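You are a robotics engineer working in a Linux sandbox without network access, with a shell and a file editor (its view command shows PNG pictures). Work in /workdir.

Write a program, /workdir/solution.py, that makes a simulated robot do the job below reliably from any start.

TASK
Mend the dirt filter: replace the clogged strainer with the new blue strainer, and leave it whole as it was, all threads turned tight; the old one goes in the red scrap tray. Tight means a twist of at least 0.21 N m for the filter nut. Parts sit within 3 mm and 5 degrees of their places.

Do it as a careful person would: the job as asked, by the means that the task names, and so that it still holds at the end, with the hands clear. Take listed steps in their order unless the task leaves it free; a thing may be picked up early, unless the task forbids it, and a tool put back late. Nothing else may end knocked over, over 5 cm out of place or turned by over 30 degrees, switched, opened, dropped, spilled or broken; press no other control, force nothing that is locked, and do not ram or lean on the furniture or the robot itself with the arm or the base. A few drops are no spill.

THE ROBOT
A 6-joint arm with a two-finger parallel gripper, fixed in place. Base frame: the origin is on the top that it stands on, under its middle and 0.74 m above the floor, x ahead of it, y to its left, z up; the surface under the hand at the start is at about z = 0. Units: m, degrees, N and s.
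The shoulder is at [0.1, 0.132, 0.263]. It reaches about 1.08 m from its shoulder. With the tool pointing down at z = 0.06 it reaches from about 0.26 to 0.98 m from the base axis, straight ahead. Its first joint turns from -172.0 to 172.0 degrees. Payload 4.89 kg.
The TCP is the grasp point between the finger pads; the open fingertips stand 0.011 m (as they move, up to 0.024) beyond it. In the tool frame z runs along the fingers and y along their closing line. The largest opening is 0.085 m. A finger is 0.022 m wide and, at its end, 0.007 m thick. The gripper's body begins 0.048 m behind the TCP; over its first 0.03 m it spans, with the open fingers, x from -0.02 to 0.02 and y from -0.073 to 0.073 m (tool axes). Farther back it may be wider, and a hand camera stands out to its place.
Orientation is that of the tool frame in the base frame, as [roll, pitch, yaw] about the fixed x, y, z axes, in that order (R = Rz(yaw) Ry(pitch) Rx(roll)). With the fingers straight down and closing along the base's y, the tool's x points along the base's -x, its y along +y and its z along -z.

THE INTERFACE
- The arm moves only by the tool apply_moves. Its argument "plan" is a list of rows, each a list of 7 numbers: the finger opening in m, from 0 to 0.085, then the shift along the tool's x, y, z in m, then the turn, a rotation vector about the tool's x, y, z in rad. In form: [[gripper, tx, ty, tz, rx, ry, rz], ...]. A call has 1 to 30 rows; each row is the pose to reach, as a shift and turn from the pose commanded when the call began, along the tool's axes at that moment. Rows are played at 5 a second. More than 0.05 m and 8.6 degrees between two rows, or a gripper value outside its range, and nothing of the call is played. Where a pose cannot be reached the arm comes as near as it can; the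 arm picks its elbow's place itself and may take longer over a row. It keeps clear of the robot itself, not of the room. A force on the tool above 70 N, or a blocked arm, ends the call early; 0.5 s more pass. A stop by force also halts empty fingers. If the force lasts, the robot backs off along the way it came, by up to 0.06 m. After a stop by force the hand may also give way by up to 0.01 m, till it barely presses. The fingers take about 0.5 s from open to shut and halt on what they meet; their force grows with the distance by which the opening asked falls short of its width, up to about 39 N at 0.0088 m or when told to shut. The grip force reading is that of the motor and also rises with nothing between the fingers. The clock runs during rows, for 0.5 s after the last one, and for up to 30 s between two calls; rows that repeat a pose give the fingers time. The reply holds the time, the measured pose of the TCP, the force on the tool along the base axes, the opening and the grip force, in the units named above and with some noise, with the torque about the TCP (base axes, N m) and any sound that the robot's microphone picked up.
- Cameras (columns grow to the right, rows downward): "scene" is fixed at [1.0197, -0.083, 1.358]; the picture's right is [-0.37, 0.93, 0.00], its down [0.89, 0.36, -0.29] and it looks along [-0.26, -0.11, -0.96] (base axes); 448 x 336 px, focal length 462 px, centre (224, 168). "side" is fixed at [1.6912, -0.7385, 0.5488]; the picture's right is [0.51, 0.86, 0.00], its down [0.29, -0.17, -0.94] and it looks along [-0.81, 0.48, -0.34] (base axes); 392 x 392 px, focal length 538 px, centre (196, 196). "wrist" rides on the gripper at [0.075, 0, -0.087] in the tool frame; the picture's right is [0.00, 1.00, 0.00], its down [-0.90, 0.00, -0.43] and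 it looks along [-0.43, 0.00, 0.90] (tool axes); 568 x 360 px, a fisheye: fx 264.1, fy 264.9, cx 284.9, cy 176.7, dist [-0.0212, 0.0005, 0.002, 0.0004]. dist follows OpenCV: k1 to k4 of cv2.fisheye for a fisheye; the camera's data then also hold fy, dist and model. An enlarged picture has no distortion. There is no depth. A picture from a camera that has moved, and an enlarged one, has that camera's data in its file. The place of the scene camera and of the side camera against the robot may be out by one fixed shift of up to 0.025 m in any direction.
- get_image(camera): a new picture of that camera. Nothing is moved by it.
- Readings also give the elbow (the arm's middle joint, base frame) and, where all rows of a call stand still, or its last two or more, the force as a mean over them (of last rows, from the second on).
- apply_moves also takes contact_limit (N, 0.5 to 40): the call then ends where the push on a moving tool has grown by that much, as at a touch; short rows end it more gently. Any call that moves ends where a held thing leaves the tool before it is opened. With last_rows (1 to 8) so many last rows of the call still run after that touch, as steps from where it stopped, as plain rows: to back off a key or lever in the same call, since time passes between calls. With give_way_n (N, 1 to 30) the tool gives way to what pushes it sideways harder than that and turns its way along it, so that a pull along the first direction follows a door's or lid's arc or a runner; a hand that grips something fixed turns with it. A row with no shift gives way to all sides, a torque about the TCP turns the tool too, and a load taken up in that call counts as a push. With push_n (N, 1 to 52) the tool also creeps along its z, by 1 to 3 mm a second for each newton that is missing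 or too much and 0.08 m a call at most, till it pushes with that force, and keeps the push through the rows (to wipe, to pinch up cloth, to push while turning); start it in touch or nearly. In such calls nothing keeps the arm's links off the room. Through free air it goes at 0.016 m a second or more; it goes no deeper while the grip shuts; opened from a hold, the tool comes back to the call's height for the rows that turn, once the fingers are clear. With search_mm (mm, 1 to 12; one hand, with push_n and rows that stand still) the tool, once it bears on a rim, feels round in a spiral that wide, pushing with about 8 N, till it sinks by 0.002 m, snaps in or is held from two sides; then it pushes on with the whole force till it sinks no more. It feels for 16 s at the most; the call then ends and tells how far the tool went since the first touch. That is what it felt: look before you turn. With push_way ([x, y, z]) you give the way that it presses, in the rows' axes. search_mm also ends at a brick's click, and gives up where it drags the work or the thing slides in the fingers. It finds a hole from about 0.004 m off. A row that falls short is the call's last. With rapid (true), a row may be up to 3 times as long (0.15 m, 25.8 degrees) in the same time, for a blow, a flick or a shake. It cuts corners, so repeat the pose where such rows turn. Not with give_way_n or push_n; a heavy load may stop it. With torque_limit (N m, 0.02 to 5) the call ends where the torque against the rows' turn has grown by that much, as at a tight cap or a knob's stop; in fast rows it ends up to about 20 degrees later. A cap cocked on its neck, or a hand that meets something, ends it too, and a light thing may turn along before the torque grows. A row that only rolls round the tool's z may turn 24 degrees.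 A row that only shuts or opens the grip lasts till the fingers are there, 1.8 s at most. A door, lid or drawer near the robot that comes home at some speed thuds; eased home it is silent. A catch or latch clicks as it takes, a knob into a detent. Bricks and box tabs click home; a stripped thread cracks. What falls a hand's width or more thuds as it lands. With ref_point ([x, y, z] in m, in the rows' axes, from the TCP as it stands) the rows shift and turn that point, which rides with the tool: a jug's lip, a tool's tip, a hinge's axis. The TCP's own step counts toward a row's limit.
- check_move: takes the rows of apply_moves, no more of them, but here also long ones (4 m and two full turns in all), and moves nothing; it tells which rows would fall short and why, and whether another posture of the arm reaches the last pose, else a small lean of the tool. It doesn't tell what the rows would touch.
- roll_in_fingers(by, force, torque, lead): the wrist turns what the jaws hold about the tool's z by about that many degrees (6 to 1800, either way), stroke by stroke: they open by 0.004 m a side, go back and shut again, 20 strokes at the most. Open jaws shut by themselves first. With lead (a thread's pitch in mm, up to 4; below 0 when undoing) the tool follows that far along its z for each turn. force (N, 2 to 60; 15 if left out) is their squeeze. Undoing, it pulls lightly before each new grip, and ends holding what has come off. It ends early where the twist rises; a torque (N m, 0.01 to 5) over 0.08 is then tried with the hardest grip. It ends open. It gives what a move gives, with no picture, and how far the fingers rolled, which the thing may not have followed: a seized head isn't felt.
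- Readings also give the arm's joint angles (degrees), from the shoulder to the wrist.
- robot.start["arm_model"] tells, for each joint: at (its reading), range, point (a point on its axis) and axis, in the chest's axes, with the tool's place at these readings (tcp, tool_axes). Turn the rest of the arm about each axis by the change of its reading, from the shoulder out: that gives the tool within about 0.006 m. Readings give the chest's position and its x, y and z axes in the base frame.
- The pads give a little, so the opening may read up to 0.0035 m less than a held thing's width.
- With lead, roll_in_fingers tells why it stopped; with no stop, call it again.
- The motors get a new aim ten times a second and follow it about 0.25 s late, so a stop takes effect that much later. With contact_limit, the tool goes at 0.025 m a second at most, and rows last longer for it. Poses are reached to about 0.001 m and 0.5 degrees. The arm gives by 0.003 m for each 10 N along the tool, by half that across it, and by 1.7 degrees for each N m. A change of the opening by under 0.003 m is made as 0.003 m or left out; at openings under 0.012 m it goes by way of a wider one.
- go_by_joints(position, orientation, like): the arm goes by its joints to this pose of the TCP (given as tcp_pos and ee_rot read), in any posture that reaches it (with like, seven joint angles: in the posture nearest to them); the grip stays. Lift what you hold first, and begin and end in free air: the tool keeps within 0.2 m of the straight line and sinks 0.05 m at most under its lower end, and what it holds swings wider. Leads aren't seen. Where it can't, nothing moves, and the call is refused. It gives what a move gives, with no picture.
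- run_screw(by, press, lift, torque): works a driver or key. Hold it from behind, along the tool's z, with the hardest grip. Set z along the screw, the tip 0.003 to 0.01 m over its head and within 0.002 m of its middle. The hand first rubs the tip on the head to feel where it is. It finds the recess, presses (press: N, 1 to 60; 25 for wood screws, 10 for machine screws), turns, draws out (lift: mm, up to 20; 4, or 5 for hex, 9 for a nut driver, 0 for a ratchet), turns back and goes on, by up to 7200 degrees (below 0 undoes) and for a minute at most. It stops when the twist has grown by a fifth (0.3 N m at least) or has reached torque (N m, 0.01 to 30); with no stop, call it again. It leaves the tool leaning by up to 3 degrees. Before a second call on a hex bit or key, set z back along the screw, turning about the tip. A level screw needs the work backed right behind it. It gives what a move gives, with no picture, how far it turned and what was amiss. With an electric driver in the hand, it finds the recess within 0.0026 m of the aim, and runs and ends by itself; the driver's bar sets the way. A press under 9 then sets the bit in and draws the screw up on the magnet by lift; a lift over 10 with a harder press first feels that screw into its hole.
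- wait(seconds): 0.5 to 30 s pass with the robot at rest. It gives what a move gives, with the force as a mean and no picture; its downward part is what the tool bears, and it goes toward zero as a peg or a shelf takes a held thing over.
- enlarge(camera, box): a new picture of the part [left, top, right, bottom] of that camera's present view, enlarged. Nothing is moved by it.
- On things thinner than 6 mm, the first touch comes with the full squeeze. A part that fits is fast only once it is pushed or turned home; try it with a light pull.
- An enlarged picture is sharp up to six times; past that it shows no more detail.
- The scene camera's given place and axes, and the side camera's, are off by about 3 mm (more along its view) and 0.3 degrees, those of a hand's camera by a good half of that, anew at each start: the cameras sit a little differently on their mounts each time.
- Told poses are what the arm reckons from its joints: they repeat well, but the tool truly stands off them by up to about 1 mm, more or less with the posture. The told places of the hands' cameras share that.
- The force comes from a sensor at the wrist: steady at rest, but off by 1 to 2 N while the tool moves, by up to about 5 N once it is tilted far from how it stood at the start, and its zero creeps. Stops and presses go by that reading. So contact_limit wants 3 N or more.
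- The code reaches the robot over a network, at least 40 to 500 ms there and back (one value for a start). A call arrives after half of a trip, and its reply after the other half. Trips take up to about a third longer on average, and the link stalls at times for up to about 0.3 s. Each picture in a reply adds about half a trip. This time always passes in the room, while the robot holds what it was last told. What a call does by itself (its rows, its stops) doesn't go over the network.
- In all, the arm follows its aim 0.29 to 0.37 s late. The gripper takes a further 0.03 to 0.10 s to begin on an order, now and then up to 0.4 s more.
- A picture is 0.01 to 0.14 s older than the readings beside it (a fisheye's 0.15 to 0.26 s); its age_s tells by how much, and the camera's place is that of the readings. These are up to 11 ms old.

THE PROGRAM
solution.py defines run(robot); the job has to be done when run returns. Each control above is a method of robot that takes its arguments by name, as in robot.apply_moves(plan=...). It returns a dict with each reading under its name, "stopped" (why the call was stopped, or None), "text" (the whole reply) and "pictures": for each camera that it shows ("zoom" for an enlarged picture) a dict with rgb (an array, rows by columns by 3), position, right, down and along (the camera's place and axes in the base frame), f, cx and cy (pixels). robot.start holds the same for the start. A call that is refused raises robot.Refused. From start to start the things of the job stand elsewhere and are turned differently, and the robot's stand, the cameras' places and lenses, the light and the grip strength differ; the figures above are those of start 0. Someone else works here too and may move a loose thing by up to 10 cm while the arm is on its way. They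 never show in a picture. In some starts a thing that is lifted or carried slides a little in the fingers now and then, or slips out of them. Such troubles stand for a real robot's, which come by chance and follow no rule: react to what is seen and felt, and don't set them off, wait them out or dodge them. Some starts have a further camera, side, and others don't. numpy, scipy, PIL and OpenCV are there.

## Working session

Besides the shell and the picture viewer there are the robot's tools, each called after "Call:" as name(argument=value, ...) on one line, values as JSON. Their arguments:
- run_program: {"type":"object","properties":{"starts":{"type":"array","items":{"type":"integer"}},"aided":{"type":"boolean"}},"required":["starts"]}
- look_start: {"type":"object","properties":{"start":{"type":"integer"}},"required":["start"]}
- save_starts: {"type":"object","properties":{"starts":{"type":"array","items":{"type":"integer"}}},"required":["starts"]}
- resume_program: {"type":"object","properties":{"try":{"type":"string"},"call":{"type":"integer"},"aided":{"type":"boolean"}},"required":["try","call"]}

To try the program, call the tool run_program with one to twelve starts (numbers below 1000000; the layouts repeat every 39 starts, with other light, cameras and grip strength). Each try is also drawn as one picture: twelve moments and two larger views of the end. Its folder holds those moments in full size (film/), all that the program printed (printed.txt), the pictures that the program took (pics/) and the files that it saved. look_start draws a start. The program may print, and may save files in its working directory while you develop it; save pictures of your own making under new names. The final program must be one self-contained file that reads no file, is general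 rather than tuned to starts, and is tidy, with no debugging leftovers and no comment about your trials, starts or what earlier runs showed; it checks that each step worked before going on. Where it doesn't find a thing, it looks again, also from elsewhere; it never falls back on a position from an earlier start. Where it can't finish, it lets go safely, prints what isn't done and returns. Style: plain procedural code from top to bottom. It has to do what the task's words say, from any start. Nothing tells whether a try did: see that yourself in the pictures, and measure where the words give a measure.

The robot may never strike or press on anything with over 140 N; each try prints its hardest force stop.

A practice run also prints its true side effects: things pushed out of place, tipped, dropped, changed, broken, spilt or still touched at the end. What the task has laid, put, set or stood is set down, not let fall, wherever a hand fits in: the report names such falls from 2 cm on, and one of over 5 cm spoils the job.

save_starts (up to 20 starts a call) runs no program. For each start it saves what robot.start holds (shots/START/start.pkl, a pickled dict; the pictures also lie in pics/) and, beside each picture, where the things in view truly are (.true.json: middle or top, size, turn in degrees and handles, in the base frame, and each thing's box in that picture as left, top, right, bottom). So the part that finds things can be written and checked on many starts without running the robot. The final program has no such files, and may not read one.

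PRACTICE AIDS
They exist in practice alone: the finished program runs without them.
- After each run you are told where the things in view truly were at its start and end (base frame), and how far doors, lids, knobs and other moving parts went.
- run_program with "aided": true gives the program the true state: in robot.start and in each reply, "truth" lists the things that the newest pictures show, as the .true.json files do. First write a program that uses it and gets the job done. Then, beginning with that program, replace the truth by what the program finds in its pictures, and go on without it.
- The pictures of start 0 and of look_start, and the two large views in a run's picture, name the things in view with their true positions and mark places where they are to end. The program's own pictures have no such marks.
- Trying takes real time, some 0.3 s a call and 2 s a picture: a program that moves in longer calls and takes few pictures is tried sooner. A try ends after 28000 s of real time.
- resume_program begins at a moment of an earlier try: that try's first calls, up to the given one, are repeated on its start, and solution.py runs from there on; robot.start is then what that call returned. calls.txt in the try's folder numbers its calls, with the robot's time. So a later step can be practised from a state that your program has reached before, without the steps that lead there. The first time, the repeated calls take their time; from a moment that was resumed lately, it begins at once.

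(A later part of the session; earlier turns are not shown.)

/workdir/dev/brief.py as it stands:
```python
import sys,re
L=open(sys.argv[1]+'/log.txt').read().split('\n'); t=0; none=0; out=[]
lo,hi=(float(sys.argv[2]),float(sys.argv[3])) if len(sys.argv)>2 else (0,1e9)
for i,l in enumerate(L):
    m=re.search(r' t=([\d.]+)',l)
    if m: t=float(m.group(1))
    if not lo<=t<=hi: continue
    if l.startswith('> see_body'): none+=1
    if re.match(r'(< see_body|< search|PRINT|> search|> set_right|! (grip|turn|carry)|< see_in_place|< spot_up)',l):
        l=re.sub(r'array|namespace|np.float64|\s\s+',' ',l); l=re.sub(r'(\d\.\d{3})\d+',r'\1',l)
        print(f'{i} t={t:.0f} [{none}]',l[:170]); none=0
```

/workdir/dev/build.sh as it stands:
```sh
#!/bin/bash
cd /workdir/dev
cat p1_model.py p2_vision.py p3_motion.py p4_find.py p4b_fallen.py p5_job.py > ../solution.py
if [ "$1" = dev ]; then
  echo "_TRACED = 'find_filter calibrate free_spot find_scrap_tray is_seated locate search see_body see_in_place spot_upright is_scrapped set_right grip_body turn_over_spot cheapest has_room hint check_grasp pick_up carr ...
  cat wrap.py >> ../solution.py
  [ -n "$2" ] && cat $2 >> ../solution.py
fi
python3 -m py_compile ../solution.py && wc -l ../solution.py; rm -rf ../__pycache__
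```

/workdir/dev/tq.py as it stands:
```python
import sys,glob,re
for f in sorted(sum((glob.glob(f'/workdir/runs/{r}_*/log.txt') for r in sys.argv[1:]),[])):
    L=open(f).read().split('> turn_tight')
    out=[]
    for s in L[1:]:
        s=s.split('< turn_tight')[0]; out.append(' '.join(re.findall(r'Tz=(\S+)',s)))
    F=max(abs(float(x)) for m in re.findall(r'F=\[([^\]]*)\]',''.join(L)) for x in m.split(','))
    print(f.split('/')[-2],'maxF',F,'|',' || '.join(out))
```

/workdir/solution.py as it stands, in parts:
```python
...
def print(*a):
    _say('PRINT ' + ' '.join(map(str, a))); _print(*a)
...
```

Call:
run_program(starts=[195,196,197,198,199,200,201,202,203,204,205,19], aided=true)

```text
start 195: the program ran to its end; ended at 465 s after 313 calls; force stops 0; side effects: none; picture: runs/037_start195/film.png
truly, at the start (base frame, m): filter head middle [0.639, -0.105, 0.066], turned 170.0 degrees; blue strainer middle [0.399, 0.005, 0.027], turned 137.0 degrees; filter bowl middle [0.639, -0.105, 0.08], turned 170.0 degrees; seal collar middle [0.639, -0.105, 0.118], turned 170.0 degrees; filter nut middle [0.639, -0.105, 0.131], turned 170.0 degrees; scrap top [0.847, -0.398, 0.004], turned 134.0 degrees; dirt filter leaflet middle [0.301, -0.273, 0.133], turned 128.0 degrees; spares tray middle [0.399, 0.005, 0.007], turned 137.0 degrees
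truly, at the end (base frame, m): filter head middle [0.639, -0.105, 0.066], turned 170.0 degrees; blue strainer middle [0.64, -0.105, 0.069], turned 136.0 degrees; filter bowl middle [0.64, -0.105, 0.08], turned 170.0 degrees; seal collar middle [0.639, -0.105, 0.118], turned 170.0 degrees; filter nut middle [0.639, -0.105, 0.131], turned -170.0 degrees; clogged strainer middle [0.845, -0.398, 0.027], turned 170.0 degrees; scrap top [0.847, -0.398, 0.004], turned 134.0 degrees; spares tray middle [0.399, 0.005, 0.007], turned 137.0 degrees
Done: the blue strainer is in, the nut is tight and the clogged strainer is in the scrap tray.

start 196: the program ran to its end; ended at 439 s after 316 calls; force stops 0; side effects: none; picture: runs/037_start196/film.png
truly, at the start (base frame, m): filter head middle [0.607, -0.089, 0.066], turned 133.0 degrees; blue strainer middle [0.368, 0.099, 0.027], turned 144.0 degrees; filter bowl middle [0.607, -0.089, 0.08], turned 133.0 degrees; seal collar middle [0.607, -0.089, 0.118], turned 133.0 degrees; filter nut middle [0.607, -0.089, 0.131], turned 133.0 degrees; scrap top [0.892, -0.277, 0.004], turned 141.0 degrees; spares tray middle [0.368, 0.099, 0.007], turned 144.0 degrees
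truly, at the end (base frame, m): filter head middle [0.607, -0.089, 0.066], turned 133.0 degrees; blue strainer middle [0.607, -0.089, 0.069], turned 144.0 degrees; filter bowl middle [0.608, -0.089, 0.08], turned 131.0 degrees; seal collar middle [0.607, -0.088, 0.118], turned 132.0 degrees; filter nut middle [0.607, -0.089, 0.131], turned -168.0 degrees; clogged strainer middle [0.891, -0.275, 0.027], turned 132.0 degrees; scrap top [0.892, -0.277, 0.004], turned 141.0 degrees; dirt filter leaflet middle [0.34, -0.204, 0.133], turned 155.0 degrees
Done: the blue strainer is in, the nut is tight and the clogged strainer is in the scrap tray.

start 197: the program ran to its end; ended at 600 s after 358 calls; force stops 0; side effects: none; picture: runs/037_start197/film.png
truly, at the start (base frame, m): filter head middle [0.571, -0.015, 0.066], turned 111.0 degrees; blue strainer middle [0.35, 0.082, 0.027], turned 126.0 degrees; filter bowl middle [0.571, -0.015, 0.08], turned 111.0 degrees; seal collar middle [0.571, -0.015, 0.118], turned 111.0 degrees; filter nut middle [0.571, -0.015, 0.131], turned 111.0 degrees; scrap top [0.815, -0.318, 0.004], turned 134.0 degrees; dirt filter leaflet middle [0.356, -0.233, 0.133], turned 142.0 degrees
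truly, at the end (base frame, m): filter head middle [0.571, -0.015, 0.066], turned 111.0 degrees; blue strainer middle [0.571, -0.015, 0.069], turned 126.0 degrees; filter bowl middle [0.571, -0.014, 0.08], turned 116.0 degrees; seal collar middle [0.571, -0.014, 0.118], turned 111.0 degrees; filter nut middle [0.571, -0.015, 0.131], turned 151.0 degrees; clogged strainer middle [0.814, -0.317, 0.027], turned 105.0 degrees; scrap top [0.815, -0.318, 0.004], turned 134.0 degrees; dirt filter leaflet middle [0.356, -0.233, 0.133], turned 142.0 degrees; spares tray middle [0.35, 0.082, 0.007], turned 126.0 degrees
the clogged strainer slipped out of the fingers; trying again
the fingers did not close on the nut; trying again
Done: the blue strainer is in, the nut is tight and the clogged strainer is in the scrap tray.

start 198: the program ran to its end; ended at 472 s after 331 calls; force stops 0; side effects: none; picture: runs/037_start198/film.png
truly, at the start (base frame, m): filter head middle [0.45, -0.19, 0.066], turned 127.0 degrees; blue strainer middle [0.3, -0.016, 0.027], turned 119.0 degrees; filter bowl middle [0.45, -0.19, 0.08], turned 127.0 degrees; seal collar middle [0.45, -0.19, 0.118], turned 127.0 degrees; filter nut middle [0.45, -0.19, 0.131], turned 127.0 degrees; scrap top [0.711, -0.463, 0.004], turned 129.0 degrees
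truly, at the end (base frame, m): filter head middle [0.45, -0.189, 0.066], turned 126.0 degrees; blue strainer middle [0.45, -0.19, 0.069], turned 120.0 degrees; filter bowl middle [0.451, -0.19, 0.08], turned 126.0 degrees; seal collar middle [0.451, -0.189, 0.118], turned 136.0 degrees; filter nut middle [0.45, -0.189, 0.131], turned 171.0 degrees; clogged strainer middle [0.709, -0.462, 0.027], turned 127.0 degrees; scrap top [0.712, -0.463, 0.004], turned 129.0 degrees; dirt filter leaflet middle [0.291, -0.394, 0.133], turned 127.0 degrees; spares tray middle [0.3, -0.016, 0.007], turned 120.0 degrees
Done: the blue strainer is in, the nut is tight and the clogged strainer is in the scrap tray.

start 199: the program ran to its end; ended at 539 s after 349 calls; force stops 0; side effects: none; picture: runs/037_start199/film.png
truly, at the start (base frame, m): filter head middle [0.253, -0.534, 0.066], turned 157.0 degrees; blue strainer middle [0.01, -0.355, 0.027], turned 124.0 degrees; filter bowl middle [0.253, -0.534, 0.08], turned 157.0 degrees; seal collar middle [0.253, -0.534, 0.118], turned 157.0 degrees; filter nut middle [0.253, -0.534, 0.131], turned 157.0 degrees; scrap top [0.522, -0.755, 0.004], turned 137.0 degrees
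truly, at the end (base frame, m): filter head middle [0.253, -0.534, 0.066], turned 157.0 degrees; blue strainer middle [0.253, -0.534, 0.069], turned 124.0 degrees; filter bowl middle [0.254, -0.533, 0.08], turned 159.0 degrees; seal collar middle [0.253, -0.533, 0.118], turned 156.0 degrees; filter nut middle [0.253, -0.534, 0.131], turned -138.0 degrees; clogged strainer middle [0.52, -0.755, 0.027], turned 158.0 degrees; scrap top [0.522, -0.755, 0.004], turned 137.0 degrees; dirt filter leaflet middle [0.092, -0.764, 0.133], turned 130.0 degrees
Done: the blue strainer is in, the nut is tight and the clogged strainer is in the scrap tray.

start 200: the program ran to its end; ended at 489 s after 344 calls; force stops 0; side effects: none; picture: runs/037_start200/film.png
truly, at the start (base frame, m): filter head middle [0.509, 0.0, 0.066], turned 167.0 degrees; blue strainer middle [0.27, 0.114, 0.027], turned 143.0 degrees; filter bowl middle [0.509, 0.0, 0.08], turned 167.0 degrees; seal collar middle [0.509, 0.0, 0.118], turned 167.0 degrees; filter nut middle [0.509, 0.0, 0.131], turned 167.0 degrees; scrap top [0.801, -0.255, 0.004], turned 140.0 degrees; dirt filter leaflet middle [0.328, -0.254, 0.133], turned 127.0 degrees
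truly, at the end (base frame, m): filter head middle [0.509, 0.0, 0.066], turned 167.0 degrees; blue strainer middle [0.509, 0.0, 0.069], turned 143.0 degrees; filter bowl middle [0.509, 0.001, 0.08], turned 167.0 degrees; seal collar middle [0.509, 0.0, 0.118], turned 165.0 degrees; filter nut middle [0.509, 0.0, 0.131], turned -160.0 degrees; clogged strainer middle [0.801, -0.254, 0.027], turned 167.0 degrees; scrap top [0.802, -0.255, 0.004], turned 140.0 degrees; dirt filter leaflet middle [0.328, -0.254, 0.133], turned 127.0 degrees; spares tray middle [0.271, 0.114, 0.007], turned 143.0 degrees
Done: the blue strainer is in, the nut is tight and the clogged strainer is in the scrap tray.

start 201: the program ran to its end; ended at 910 s after 665 calls; force stops 0; side effects: none; picture: runs/037_start201/film.png
truly, at the start (base frame, m): filter head middle [0.606, 0.001, 0.066], turned 138.0 degrees; blue strainer middle [0.377, 0.043, 0.027], turned 134.0 degrees; filter bowl middle [0.606, 0.001, 0.08], turned 138.0 degrees; seal collar middle [0.606, 0.001, 0.118], turned 138.0 degrees; filter nut middle [0.606, 0.001, 0.131], turned 138.0 degrees; scrap top [0.884, -0.307, 0.004], turned 139.0 degrees; dirt filter leaflet middle [0.343, -0.24, 0.133], turned 145.0 degrees
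truly, at the end (base frame, m): filter head middle [0.606, 0.001, 0.066], turned 138.0 degrees; blue strainer middle [0.607, 0.001, 0.069], turned -165.0 degrees; filter bowl middle [0.607, 0.001, 0.08], turned -137.0 degrees; seal collar middle [0.606, 0.001, 0.118], turned 157.0 degrees; filter nut middle [0.606, 0.001, 0.131], turned -158.0 degrees; clogged strainer middle [0.883, -0.306, 0.027], turned 137.0 degrees; scrap top [0.884, -0.307, 0.004], turned 139.0 degrees; spares tray middle [0.378, 0.044, 0.007], turned 134.0 degrees; dirt filter leaflet middle [0.342, -0.242, 0.133], turned 145.0 degrees
the blue strainer slipped out of the fingers; trying again
the blue strainer slipped out of the fingers; trying again
the blue strainer slipped out of the fingers; trying again
the fingers did not close on the ring magnet; trying again
the bowl slipped out of the fingers; trying again
Done: the blue strainer is in, the nut is tight and the clogged strainer is in the scrap tray.

start 202: the program ran to its end; ended at 535 s after 366 calls; force stops 0; side effects: none; picture: runs/037_start202/film.png
truly, at the start (base frame, m): filter head middle [0.002, 0.544, 0.066], turned -116.0 degrees; blue strainer middle [-0.064, 0.334, 0.027], turned -115.0 degrees; filter bowl middle [0.002, 0.544, 0.08], turned -116.0 degrees; seal collar middle [0.002, 0.544, 0.118], turned -116.0 degrees; filter nut middle [0.002, 0.544, 0.131], turned -116.0 degrees; scrap top [0.275, 0.864, 0.004], turned -128.0 degrees; spares tray middle [-0.064, 0.334, 0.007], turned -115.0 degrees
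truly, at the end (base frame, m): filter head middle [0.001, 0.544, 0.066], turned -116.0 degrees; blue strainer middle [0.002, 0.544, 0.069], turned -115.0 degrees; filter bowl middle [0.001, 0.544, 0.08], turned -116.0 degrees; seal collar middle [0.001, 0.544, 0.118], turned -112.0 degrees; filter nut middle [0.001, 0.544, 0.131], turned -63.0 degrees; clogged strainer middle [0.274, 0.861, 0.027], turned -116.0 degrees; scrap top [0.275, 0.865, 0.004], turned -128.0 degrees; dirt filter leaflet middle [0.225, 0.379, 0.133], turned -128.0 degrees; spares tray middle [-0.064, 0.334, 0.007], turned -115.0 degrees
the fingers did not close on the seal collar; trying again
Done: the blue strainer is in, the nut is tight and the clogged strainer is in the scrap tray.

start 203: the program ran to its end; ended at 520 s after 377 calls; force stops 0; side effects: none; picture: runs/037_start203/film.png
truly, at the start (base frame, m): filter head middle [0.573, -0.022, 0.066], turned 152.0 degrees; blue strainer middle [0.37, 0.05, 0.027], turned 117.0 degrees; filter bowl middle [0.573, -0.022, 0.08], turned 152.0 degrees; seal collar middle [0.573, -0.022, 0.118], turned 152.0 degrees; filter nut middle [0.573, -0.022, 0.131], turned 152.0 degrees; scrap top [0.869, -0.301, 0.004], turned 140.0 degrees; spares tray middle [0.37, 0.05, 0.007], turned 117.0 degrees; dirt filter leaflet middle [0.373, -0.293, 0.133], turned 140.0 degrees
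truly, at the end (base frame, m): filter head middle [0.573, -0.022, 0.066], turned 153.0 degrees; blue strainer middle [0.572, -0.022, 0.069], turned 117.0 degrees; filter bowl middle [0.573, -0.023, 0.08], turned 135.0 degrees; seal collar middle [0.573, -0.022, 0.118], turned 154.0 degrees; filter nut middle [0.573, -0.022, 0.131], turned -164.0 degrees; clogged strainer middle [0.866, -0.299, 0.027], turned 157.0 degrees; scrap top [0.869, -0.301, 0.004], turned 140.0 degrees; spares tray middle [0.37, 0.05, 0.007], turned 117.0 degrees; dirt filter leaflet middle [0.373, -0.293, 0.133], turned 140.0 degrees
the bowl slipped out of the fingers; trying again
Done: the blue strainer is in, the nut is tight and the clogged strainer is in the scrap tray.

start 204: the program ran to its end; ended at 518 s after 358 calls; force stops 0; side effects: none; picture: runs/037_start204/film.png
truly, at the start (base frame, m): filter head middle [0.494, -0.087, 0.066], turned 170.0 degrees; blue strainer middle [0.278, 0.095, 0.027], turned 164.0 degrees; filter bowl middle [0.494, -0.087, 0.08], turned 170.0 degrees; seal collar middle [0.494, -0.087, 0.118], turned 170.0 degrees; filter nut middle [0.494, -0.087, 0.131], turned 170.0 degrees; scrap top [0.754, -0.307, 0.004], turned 136.0 degrees; dirt filter leaflet middle [0.298, -0.303, 0.133], turned 137.0 degrees
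truly, at the end (base frame, m): filter head middle [0.494, -0.087, 0.066], turned 170.0 degrees; blue strainer middle [0.494, -0.087, 0.069], turned 164.0 degrees; filter bowl middle [0.494, -0.087, 0.08], turned 171.0 degrees; seal collar middle [0.493, -0.087, 0.118], turned 171.0 degrees; filter nut middle [0.494, -0.087, 0.131], turned -129.0 degrees; clogged strainer middle [0.752, -0.305, 0.027], turned 170.0 degrees; scrap top [0.754, -0.307, 0.004], turned 136.0 degrees; dirt filter leaflet middle [0.298, -0.303, 0.133], turned 137.0 degrees
the fingers met something on their way down to the ring magnet; trying again
Done: the blue strainer is in, the nut is tight and the clogged strainer is in the scrap tray.

start 205: the program ran to its end; ended at 517 s after 322 calls; force stops 0; side effects: none; picture: runs/037_start205/film.png
truly, at the start (base frame, m): filter head middle [0.617, -0.056, 0.066], turned 159.0 degrees; blue strainer middle [0.394, 0.077, 0.027], turned 134.0 degrees; filter bowl middle [0.617, -0.056, 0.08], turned 159.0 degrees; seal collar middle [0.617, -0.056, 0.118], turned 159.0 degrees; filter nut middle [0.617, -0.056, 0.131], turned 159.0 degrees; scrap top [0.897, -0.267, 0.004], turned 141.0 degrees; spares tray middle [0.394, 0.077, 0.007], turned 134.0 degrees
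truly, at the end (base frame, m): filter head middle [0.617, -0.056, 0.066], turned 159.0 degrees; blue strainer middle [0.617, -0.056, 0.069], turned 133.0 degrees; filter bowl middle [0.617, -0.056, 0.08], turned 160.0 degrees; seal collar middle [0.617, -0.056, 0.118], turned 154.0 degrees; filter nut middle [0.617, -0.056, 0.131], turned -161.0 degrees; clogged strainer middle [0.895, -0.267, 0.027], turned 159.0 degrees; scrap top [0.897, -0.267, 0.004], turned 141.0 degrees; dirt filter leaflet middle [0.327, -0.205, 0.133], turned 132.0 degrees; spares tray middle [0.394, 0.077, 0.007], turned 134.0 degrees
Done: the blue strainer is in, the nut is tight and the clogged strainer is in the scrap tray.

start 19: the program ran to its end; ended at 510 s after 324 calls; force stops 0; side effects: none; picture: runs/037_start19/film.png
truly, at the start (base frame, m): filter head middle [0.611, -0.127, 0.066], turned 116.0 degrees; blue strainer middle [0.362, 0.027, 0.027], turned 148.0 degrees; filter bowl middle [0.611, -0.127, 0.08], turned 116.0 degrees; seal collar middle [0.611, -0.127, 0.118], turned 116.0 degrees; filter nut middle [0.611, -0.127, 0.131], turned 116.0 degrees; scrap top [0.806, -0.422, 0.004], turned 130.0 degrees; dirt filter leaflet middle [0.38, -0.351, 0.133], turned 142.0 degrees
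truly, at the end (base frame, m): filter head middle [0.611, -0.127, 0.066], turned 116.0 degrees; blue strainer middle [0.611, -0.128, 0.069], turned 148.0 degrees; filter bowl middle [0.611, -0.127, 0.08], turned 116.0 degrees; seal collar middle [0.611, -0.127, 0.118], turned 115.0 degrees; filter nut middle [0.611, -0.127, 0.131], turned 145.0 degrees; clogged strainer middle [0.804, -0.421, 0.027], turned 116.0 degrees; scrap top [0.806, -0.422, 0.004], turned 130.0 degrees; dirt filter leaflet middle [0.38, -0.351, 0.133], turned 142.0 degrees
Done: the blue strainer is in, the nut is tight and the clogged strainer is in the scrap tray.
```

```bash
cd /workdir; python3 dev/brief.py runs/037_start201 | grep -v -e see_in_place -e '< search' | cut -c1-140; grep -h -c 'leant' runs/03[4-7]_*/log.txt | sort | uniq -c; python3 dev/tq.py 037 | awk '{print $1,$3,$(NF-2),$(NF-1)}' | tr '\n' ';'; grep -n "leaflet" runs/037_start201/log.txt | sed -E "s/^([0-9]+):.*('dirt filter leaflet', [^)]*).*/\1 \2/"
```

```text
8 t=6 [0] < spot_upright [0.608 0.003 0.124] 
255 t=227 [0] > search ['blue strainer']
264 t=234 [0] < spot_upright [0.377 0.043 0.004] 
281 t=245 [0] ! carry: Mishap the blue strainer slipped out of the fingers
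284 t=245 [0] PRINT the blue strainer slipped out of the fingers; trying again
293 t=248 [0] > search ['blue strainer']
320 t=282 [2] < see_body  (middle= ([0.372, 0.080, 0.021 ]), axis= ([0.089, 0.992, 0.079]), quality=0.821) 
324 t=282 [0] > set_right ['blue strainer']
345 t=310 [0] ! turn_over_spot: Mishap the blue strainer slipped out of the fingers
348 t=310 [0] PRINT the blue strainer slipped out of the fingers; trying again
359 t=316 [0] > search ['blue strainer']
386 t=351 [2] < see_body  (middle= ([0.375, 0.094, 0.026]), axis= ([-0.011, 0.980, 0.195]), quality=0.844) 
390 t=351 [0] > set_right ['blue strainer']
430 t=399 [0] > search ['blue strainer']
452 t=424 [1] < see_body  (middle= ([ 0.726, -0.136, 0.017]), axis= ([-0.982 , 0.188, 0.008]), quality=0.856) 
456 t=424 [0] > set_right ['blue strainer']
496 t=461 [0] ! carry: Mishap the blue strainer slipped out of the fingers
499 t=461 [0] PRINT the blue strainer slipped out of the fingers; trying again
554 t=497 [0] > search ['ring magnet']
561 t=502 [0] < spot_upright [ 0.602 -0.257 0.001 ] 
572 t=507 [0] PRINT the fingers did not close on the ring magnet; trying again
625 t=546 [0] ! carry: Mishap the bowl slipped out of the fingers
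628 t=546 [0] PRINT the bowl slipped out of the fingers; trying again
637 t=549 [0] > search ['bowl']
693 t=640 [7] < see_body  (middle= ([0.636, 0.140, 0.026]), axis= ([-0.724, -0.688 , 0.039 ]), quality=0.815) 
697 t=640 [0] > set_right ['bowl']
737 t=683 [0] > search ['bowl']
759 t=708 [1] < see_body  (middle= ([ 0.772, -0.037, 0.026]), axis= ([-0.535, -0.844, -0.012]), quality=0.840) 
763 t=708 [0] > set_right ['bowl']
827 t=768 [0] > search ['seal collar']
834 t=772 [0] < spot_upright [ 0.636 0.186 -0.000] 
949 t=910 [0] PRINT Done: the blue strainer is in, the nut is tight and the clogged strainer is in the scrap tray.
     48 0
037_start19 7.5 0.36 0.39;037_start195 8.6 0.43 0.52;037_start196 7.8 0.43 0.49;037_start197 7.7 0.37 0.45;037_start198 8.8 0.4 0.45;037_start199 7.9 0.39 0.5;037_start200 8.8 0.35 0.44;037_start201 5.95 0.36 0.43;037_start202 6.5 0.4 0.51;037_start203 9.4 0.45 0.45;037_start204 7.3 0.45 0.47;037_start205 8.5 0.33 0.44;12 'dirt filter leaflet', [0.343, -0.24, 0.133], 0
594 'dirt filter leaflet', [0.342, -0.242, 0.133], 0
```

```bash
cd /workdir && dev/build.sh && awk 'length>120{print FILENAME": "FNR}' solution.py; python3 -m pyflakes solution.py 2>&1 | head; grep -n -i -E 'truth|open\(|pickle|debug|trial|start [0-9]|TODO' solution.py; python3 - <<'E'
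import ast,re
s=open('/workdir/solution.py').read(); t=ast.parse(s)
names=[n.name for n in t.body if isinstance(n,ast.FunctionDef)]+[n.targets[0].id for n in t.body if isinstance(n,ast.Assign)]
print('unused:',[n for n in names if len(re.findall(r'\b'+n+r'\b',s))<2]); print('while loops:',sum(isinstance(n,ast.While) for n in ast.walk(t)))
E
for f in dev/p*.py; do cmp $f dev/bak6/$(basename $f); done
```

```text
1373 ../solution.py
python3.13: No module named pyflakes
unused: ['run']
while loops: 2
```

```bash
cd /workdir && grep -n -A3 '^ *while ' solution.py
```

```text
187:    while len(found) < count and score.max() > 0:
188-        best = places[inner][np.unravel_index(score.argmax(), score.shape)]
189-        found.append(best)
190-        score[np.linalg.norm(places[inner] - best, axis=2) < part.rim] = 0
--
285:    while score.max() > 0.08:
286-        found.append(places[np.unravel_index(score.argmax(), score.shape)])
287-        score[np.linalg.norm(places - found[-1], axis=2) < 0.05] = 0
288-    return found
```

Call:
run_program(starts=[30,31,32,33,34,35,36,37,38,173])

```text
start 30: the program ran to its end; ended at 479 s after 336 calls; force stops 0; side effects: none; picture: runs/038_start30/film.png
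truly, at the start (base frame, m): filter head middle [0.59, -0.025, 0.066], turned 158.0 degrees; blue strainer middle [0.349, 0.088, 0.027], turned 131.0 degrees; filter bowl middle [0.59, -0.025, 0.08], turned 158.0 degrees; seal collar middle [0.59, -0.025, 0.118], turned 158.0 degrees; filter nut middle [0.59, -0.025, 0.131], turned 158.0 degrees; scrap top [0.86, -0.233, 0.004], turned 142.0 degrees; dirt filter leaflet middle [0.368, -0.216, 0.133], turned 142.0 degrees
truly, at the end (base frame, m): filter head middle [0.59, -0.025, 0.066], turned 158.0 degrees; blue strainer middle [0.591, -0.025, 0.069], turned 132.0 degrees; filter bowl middle [0.591, -0.025, 0.08], turned 160.0 degrees; seal collar middle [0.59, -0.025, 0.118], turned -5.0 degrees; filter nut middle [0.59, -0.025, 0.131], turned -163.0 degrees; clogged strainer middle [0.858, -0.233, 0.027], turned 156.0 degrees; scrap top [0.86, -0.233, 0.004], turned 142.0 degrees; dirt filter leaflet middle [0.368, -0.216, 0.133], turned 142.0 degrees; spares tray middle [0.349, 0.089, 0.007], turned 131.0 degrees
the seal collar slipped out of the fingers; trying again
Done: the blue strainer is in, the nut is tight and the clogged strainer is in the scrap tray.

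start 31: the program ran to its end; ended at 526 s after 330 calls; force stops 0; side effects: none; picture: runs/038_start31/film.png
truly, at the start (base frame, m): filter head middle [0.488, -0.061, 0.066], turned 155.0 degrees; blue strainer middle [0.24, 0.081, 0.027], turned 134.0 degrees; filter bowl middle [0.488, -0.061, 0.08], turned 155.0 degrees; seal collar middle [0.488, -0.061, 0.118], turned 155.0 degrees; filter nut middle [0.488, -0.061, 0.131], turned 155.0 degrees; scrap top [0.767, -0.283, 0.004], turned 141.0 degrees
truly, at the end (base frame, m): filter head middle [0.487, -0.061, 0.066], turned 155.0 degrees; blue strainer middle [0.487, -0.062, 0.069], turned 134.0 degrees; filter bowl middle [0.488, -0.062, 0.08], turned 156.0 degrees; seal collar middle [0.487, -0.061, 0.118], turned 152.0 degrees; filter nut middle [0.487, -0.061, 0.131], turned -171.0 degrees; clogged strainer middle [0.765, -0.282, 0.027], turned 154.0 degrees; scrap top [0.767, -0.283, 0.004], turned 141.0 degrees; dirt filter leaflet middle [0.306, -0.264, 0.133], turned 139.0 degrees
Done: the blue strainer is in, the nut is tight and the clogged strainer is in the scrap tray.

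start 32: the program ran to its end; ended at 579 s after 321 calls; force stops 0; side effects: none; picture: runs/038_start32/film.png
truly, at the start (base frame, m): filter head middle [0.608, -0.089, 0.066], turned 101.0 degrees; blue strainer middle [0.35, 0.035, 0.027], turned 154.0 degrees; filter bowl middle [0.608, -0.089, 0.08], turned 101.0 degrees; seal collar middle [0.608, -0.089, 0.118], turned 101.0 degrees; filter nut middle [0.608, -0.089, 0.131], turned 101.0 degrees; scrap top [0.833, -0.39, 0.004], turned 134.0 degrees
truly, at the end (base frame, m): filter head middle [0.608, -0.089, 0.066], turned 101.0 degrees; blue strainer middle [0.608, -0.089, 0.069], turned 157.0 degrees; filter bowl middle [0.608, -0.089, 0.08], turned 110.0 degrees; seal collar middle [0.608, -0.089, 0.118], turned 105.0 degrees; filter nut middle [0.608, -0.089, 0.131], turned 145.0 degrees; clogged strainer middle [0.831, -0.388, 0.027], turned 100.0 degrees; scrap top [0.833, -0.39, 0.004], turned 134.0 degrees; dirt filter leaflet middle [0.371, -0.311, 0.133], turned 128.0 degrees
Done: the blue strainer is in, the nut is tight and the clogged strainer is in the scrap tray.

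start 33: the program ran to its end; ended at 567 s after 335 calls; force stops 0; side effects: none; picture: runs/038_start33/film.png
truly, at the start (base frame, m): filter head middle [0.504, -0.056, 0.066], turned 131.0 degrees; blue strainer middle [0.326, 0.046, 0.027], turned 115.0 degrees; filter bowl middle [0.504, -0.056, 0.08], turned 131.0 degrees; seal collar middle [0.504, -0.056, 0.118], turned 131.0 degrees; filter nut middle [0.504, -0.056, 0.131], turned 131.0 degrees; scrap top [0.75, -0.394, 0.004], turned 128.0 degrees; dirt filter leaflet middle [0.288, -0.256, 0.133], turned 119.0 degrees; red scrap tray middle [0.75, -0.394, 0.015], turned 128.0 degrees
truly, at the end (base frame, m): filter head middle [0.504, -0.056, 0.066], turned 131.0 degrees; blue strainer middle [0.505, -0.056, 0.069], turned 114.0 degrees; filter bowl middle [0.504, -0.056, 0.08], turned 128.0 degrees; seal collar middle [0.504, -0.056, 0.118], turned 132.0 degrees; filter nut middle [0.504, -0.056, 0.131], turned -170.0 degrees; clogged strainer middle [0.748, -0.393, 0.027], turned 130.0 degrees; scrap top [0.75, -0.394, 0.004], turned 128.0 degrees; dirt filter leaflet middle [0.288, -0.256, 0.133], turned 119.0 degrees; spares tray middle [0.326, 0.045, 0.007], turned 115.0 degrees
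the bowl slipped out of the fingers; trying again
Done: the blue strainer is in, the nut is tight and the clogged strainer is in the scrap tray.

start 34: the program ran to its end; ended at 479 s after 325 calls; force stops 0; side effects: none; picture: runs/038_start34/film.png
truly, at the start (base frame, m): filter head middle [0.275, -0.474, 0.066], turned 95.0 degrees; blue strainer middle [0.26, -0.238, 0.027], turned 81.0 degrees; filter bowl middle [0.275, -0.474, 0.08], turned 95.0 degrees; seal collar middle [0.275, -0.474, 0.118], turned 95.0 degrees; filter nut middle [0.275, -0.474, 0.131], turned 95.0 degrees; scrap top [0.303, -0.849, 0.004], turned 89.0 degrees; spares tray middle [0.26, -0.238, 0.007], turned 81.0 degrees
truly, at the end (base frame, m): filter head middle [0.275, -0.474, 0.066], turned 95.0 degrees; blue strainer middle [0.275, -0.473, 0.069], turned 76.0 degrees; filter bowl middle [0.275, -0.474, 0.08], turned 102.0 degrees; seal collar middle [0.275, -0.473, 0.118], turned 98.0 degrees; filter nut middle [0.275, -0.474, 0.131], turned 136.0 degrees; clogged strainer middle [0.303, -0.847, 0.027], turned 97.0 degrees; scrap top [0.303, -0.849, 0.004], turned 89.0 degrees; dirt filter leaflet middle [0.028, -0.513, 0.133], turned 79.0 degrees; spares tray middle [0.26, -0.238, 0.007], turned 81.0 degrees
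Done: the blue strainer is in, the nut is tight and the clogged strainer is in the scrap tray.

start 35: the program ran to its end; ended at 535 s after 317 calls; force stops 0; side effects: none; picture: runs/038_start35/film.png
truly, at the start (base frame, m): filter head middle [0.603, -0.062, 0.066], turned 139.0 degrees; blue strainer middle [0.366, 0.029, 0.027], turned 124.0 degrees; filter bowl middle [0.603, -0.062, 0.08], turned 139.0 degrees; seal collar middle [0.603, -0.062, 0.118], turned 139.0 degrees; filter nut middle [0.603, -0.062, 0.131], turned 139.0 degrees; scrap top [0.87, -0.369, 0.004], turned 137.0 degrees; spares tray middle [0.366, 0.029, 0.007], turned 124.0 degrees
truly, at the end (base frame, m): filter head middle [0.602, -0.062, 0.066], turned 139.0 degrees; blue strainer middle [0.603, -0.062, 0.069], turned 126.0 degrees; filter bowl middle [0.603, -0.061, 0.08], turned 138.0 degrees; seal collar middle [0.602, -0.061, 0.118], turned 142.0 degrees; filter nut middle [0.602, -0.062, 0.131], turned -165.0 degrees; clogged strainer middle [0.867, -0.368, 0.027], turned 139.0 degrees; scrap top [0.87, -0.369, 0.004], turned 137.0 degrees; spares tray middle [0.366, 0.029, 0.007], turned 124.0 degrees
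Done: the blue strainer is in, the nut is tight and the clogged strainer is in the scrap tray.

start 36: the program ran to its end; ended at 549 s after 321 calls; force stops 0; side effects: none; picture: runs/038_start36/film.png
truly, at the start (base frame, m): filter head middle [0.044, 0.554, 0.066], turned -119.0 degrees; blue strainer middle [-0.044, 0.339, 0.027], turned -140.0 degrees; filter bowl middle [0.044, 0.554, 0.08], turned -119.0 degrees; seal collar middle [0.044, 0.554, 0.118], turned -119.0 degrees; filter nut middle [0.044, 0.554, 0.131], turned -119.0 degrees; scrap top [0.338, 0.838, 0.004], turned -133.0 degrees; spares tray middle [-0.044, 0.339, 0.007], turned -140.0 degrees; dirt filter leaflet middle [0.233, 0.326, 0.133], turned -131.0 degrees
truly, at the end (base frame, m): filter head middle [0.044, 0.554, 0.066], turned -119.0 degrees; blue strainer middle [0.044, 0.554, 0.069], turned -140.0 degrees; filter bowl middle [0.044, 0.555, 0.08], turned -119.0 degrees; seal collar middle [0.044, 0.554, 0.118], turned -118.0 degrees; filter nut middle [0.044, 0.554, 0.131], turned -68.0 degrees; clogged strainer middle [0.336, 0.836, 0.027], turned -114.0 degrees; scrap top [0.338, 0.838, 0.004], turned -133.0 degrees; dirt filter leaflet middle [0.233, 0.326, 0.133], turned -131.0 degrees; spares tray middle [-0.043, 0.34, 0.007], turned -140.0 degrees
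Done: the blue strainer is in, the nut is tight and the clogged strainer is in the scrap tray.

start 37: the program ran to its end; ended at 578 s after 422 calls; force stops 0; side effects: none; picture: runs/038_start37/film.png
truly, at the start (base frame, m): filter head middle [0.437, -0.028, 0.066], turned 157.0 degrees; blue strainer middle [0.283, 0.088, 0.027], turned 142.0 degrees; filter bowl middle [0.437, -0.028, 0.08], turned 157.0 degrees; seal collar middle [0.437, -0.028, 0.118], turned 157.0 degrees; filter nut middle [0.437, -0.028, 0.131], turned 157.0 degrees; scrap top [0.775, -0.27, 0.004], turned 140.0 degrees; dirt filter leaflet middle [0.314, -0.252, 0.133], turned 133.0 degrees; red scrap tray middle [0.775, -0.27, 0.015], turned 140.0 degrees
truly, at the end (base frame, m): filter head middle [0.436, -0.028, 0.066], turned 156.0 degrees; blue strainer middle [0.437, -0.028, 0.069], turned 142.0 degrees; filter bowl middle [0.437, -0.028, 0.08], turned 160.0 degrees; seal collar middle [0.436, -0.029, 0.118], turned 154.0 degrees; filter nut middle [0.436, -0.028, 0.131], turned -168.0 degrees; clogged strainer middle [0.772, -0.269, 0.027], turned -178.0 degrees; scrap top [0.775, -0.27, 0.004], turned 140.0 degrees; dirt filter leaflet middle [0.314, -0.252, 0.133], turned 133.0 degrees; spares tray middle [0.283, 0.088, 0.007], turned 142.0 degrees
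Not done: putting on the nut, and all that comes after it (the nut is tight but does not sit in its place).

start 38: the program ran to its end; ended at 489 s after 319 calls; force stops 0; side effects: none; picture: runs/038_start38/film.png
truly, at the start (base frame, m): filter head middle [0.571, -0.194, 0.066], turned 126.0 degrees; blue strainer middle [0.375, -0.074, 0.027], turned 139.0 degrees; filter bowl middle [0.571, -0.194, 0.08], turned 126.0 degrees; seal collar middle [0.571, -0.194, 0.118], turned 126.0 degrees; filter nut middle [0.571, -0.194, 0.131], turned 126.0 degrees; scrap top [0.795, -0.514, 0.004], turned 129.0 degrees; dirt filter leaflet middle [0.337, -0.423, 0.133], turned 130.0 degrees; spares tray middle [0.375, -0.074, 0.007], turned 139.0 degrees
truly, at the end (base frame, m): filter head middle [0.571, -0.194, 0.066], turned 126.0 degrees; blue strainer middle [0.571, -0.194, 0.069], turned 140.0 degrees; filter bowl middle [0.571, -0.193, 0.08], turned 126.0 degrees; seal collar middle [0.571, -0.193, 0.118], turned 127.0 degrees; filter nut middle [0.571, -0.194, 0.131], turned 175.0 degrees; clogged strainer middle [0.793, -0.511, 0.027], turned 126.0 degrees; scrap top [0.795, -0.514, 0.004], turned 129.0 degrees; dirt filter leaflet middle [0.337, -0.423, 0.133], turned 130.0 degrees; spares tray middle [0.375, -0.074, 0.007], turned 139.0 degrees
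Done: the blue strainer is in, the nut is tight and the clogged strainer is in the scrap tray.

start 173: the program ran to its end; ended at 513 s after 364 calls; force stops 0; side effects: none; picture: runs/038_start173/film.png
truly, at the start (base frame, m): filter head middle [0.572, -0.052, 0.066], turned 122.0 degrees; blue strainer middle [0.339, 0.057, 0.027], turned 127.0 degrees; filter bowl middle [0.572, -0.052, 0.08], turned 122.0 degrees; seal collar middle [0.572, -0.052, 0.118], turned 122.0 degrees; filter nut middle [0.572, -0.052, 0.131], turned 122.0 degrees; scrap top [0.818, -0.379, 0.004], turned 132.0 degrees; dirt filter leaflet middle [0.29, -0.215, 0.133], turned 120.0 degrees
truly, at the end (base frame, m): filter head middle [0.572, -0.052, 0.066], turned 122.0 degrees; blue strainer middle [0.573, -0.052, 0.069], turned 126.0 degrees; filter bowl middle [0.572, -0.052, 0.08], turned 122.0 degrees; filter nut middle [0.572, -0.052, 0.131], turned 149.0 degrees; clogged strainer middle [0.816, -0.377, 0.027], turned 122.0 degrees; scrap top [0.818, -0.379, 0.004], turned 132.0 degrees; dirt filter leaflet middle [0.29, -0.215, 0.133], turned 120.0 degrees; spares tray middle [0.34, 0.057, 0.007], turned 127.0 degrees
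the fingers did not close on the blue strainer; trying again
Done: the blue strainer is in, the nut is tight and the clogged strainer is in the scrap tray.
```

```bash
cd /workdir; cp solution.py dev/solution_038.py; ls runs/038_start37/pics | grep png | tr '\n' ' '; echo; tail -32 runs/038_start37/calls.txt | cut -c1-200
```

```text
000_scene.png 000_side.png 000_wrist.png 003_wrist.png 005_zoom.png 008_zoom.png 010_zoom.png 012_zoom.png 016_wrist.png 018_zoom.png 020_zoom.png 022_zoom.png 025_zoom.png 028_wrist.png 030_zoom.png 035_zoom.png 039_zoom.png 042_zoom.png 046_zoom.png 049_zoom.png 056_wrist.png 059_wrist.png 063_wrist.png 068_wrist.png 072_zoom.png 113_zoom.png 121_zoom.png 125_wrist.png 130_zoom.png 137_zoom.png 145_zoom.png 150_wrist.png 154_zoom.png 162_zoom.png 170_zoom.png 174_wrist.png 179_zoom.png 186_zoom.png 194_zoom.png 199_wrist.png 203_zoom.png 207_wrist.png 209_zoom.png 213_wrist.png 216_zoom.png 219_zoom.png 223_wrist.png 226_zoom.png 229_zoom.png 232_zoom.png 236_wrist.png 239_zoom.png 242_zoom.png 246_zoom.png 249_zoom.png 252_wrist.png 255_zoom.png 259_zoom.png 262_zoom.png 266_wrist.png 288_zoom.png 296_wrist.png 298_zoom.png 305_zoom.png 308_wrist.png 313_wrist.png 315_zoom.png 329_zoom.png 337_zoom.png 343_zoom.png 351_zoom.png 358_zoom.png 364_zoom.png 371_zoom.png 375_wrist.png 377_zoom.png 382_zoom.png 390_zoom.png 396_zoom.png 402_zoom.png 410_zoom.png 416_zoom.png 422_zoom.png 431_zoom.png 467_zoom.png 
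391 505.9 s apply_moves
392 507.2 s apply_moves
393 510.8 s apply_moves
394 511.7 s apply_moves
395 517.2 s apply_moves
396 518.6 s apply_moves
397 522.1 s apply_moves
398 526.8 s apply_moves
399 528.2 s apply_moves
400 531.7 s apply_moves
401 536.4 s apply_moves
402 537.8 s apply_moves
403 541.3 s apply_moves
404 546.1 s apply_moves
405 547.4 s apply_moves
406 550.9 s apply_moves
407 555.7 s apply_moves
408 557.0 s apply_moves
409 560.6 s apply_moves
410 565.6 s apply_moves
411 566.9 s apply_moves
412 568.0 s apply_moves
413 569.8 s apply_moves
414 570.8 s apply_moves
415 571.7 s apply_moves
416 572.7 s apply_moves
417 574.0 s apply_moves
418 575.0 s apply_moves
419 575.9 s apply_moves
420 577.0 s wait
421 577.0 s enlarge
422 578.3 s apply_moves
```

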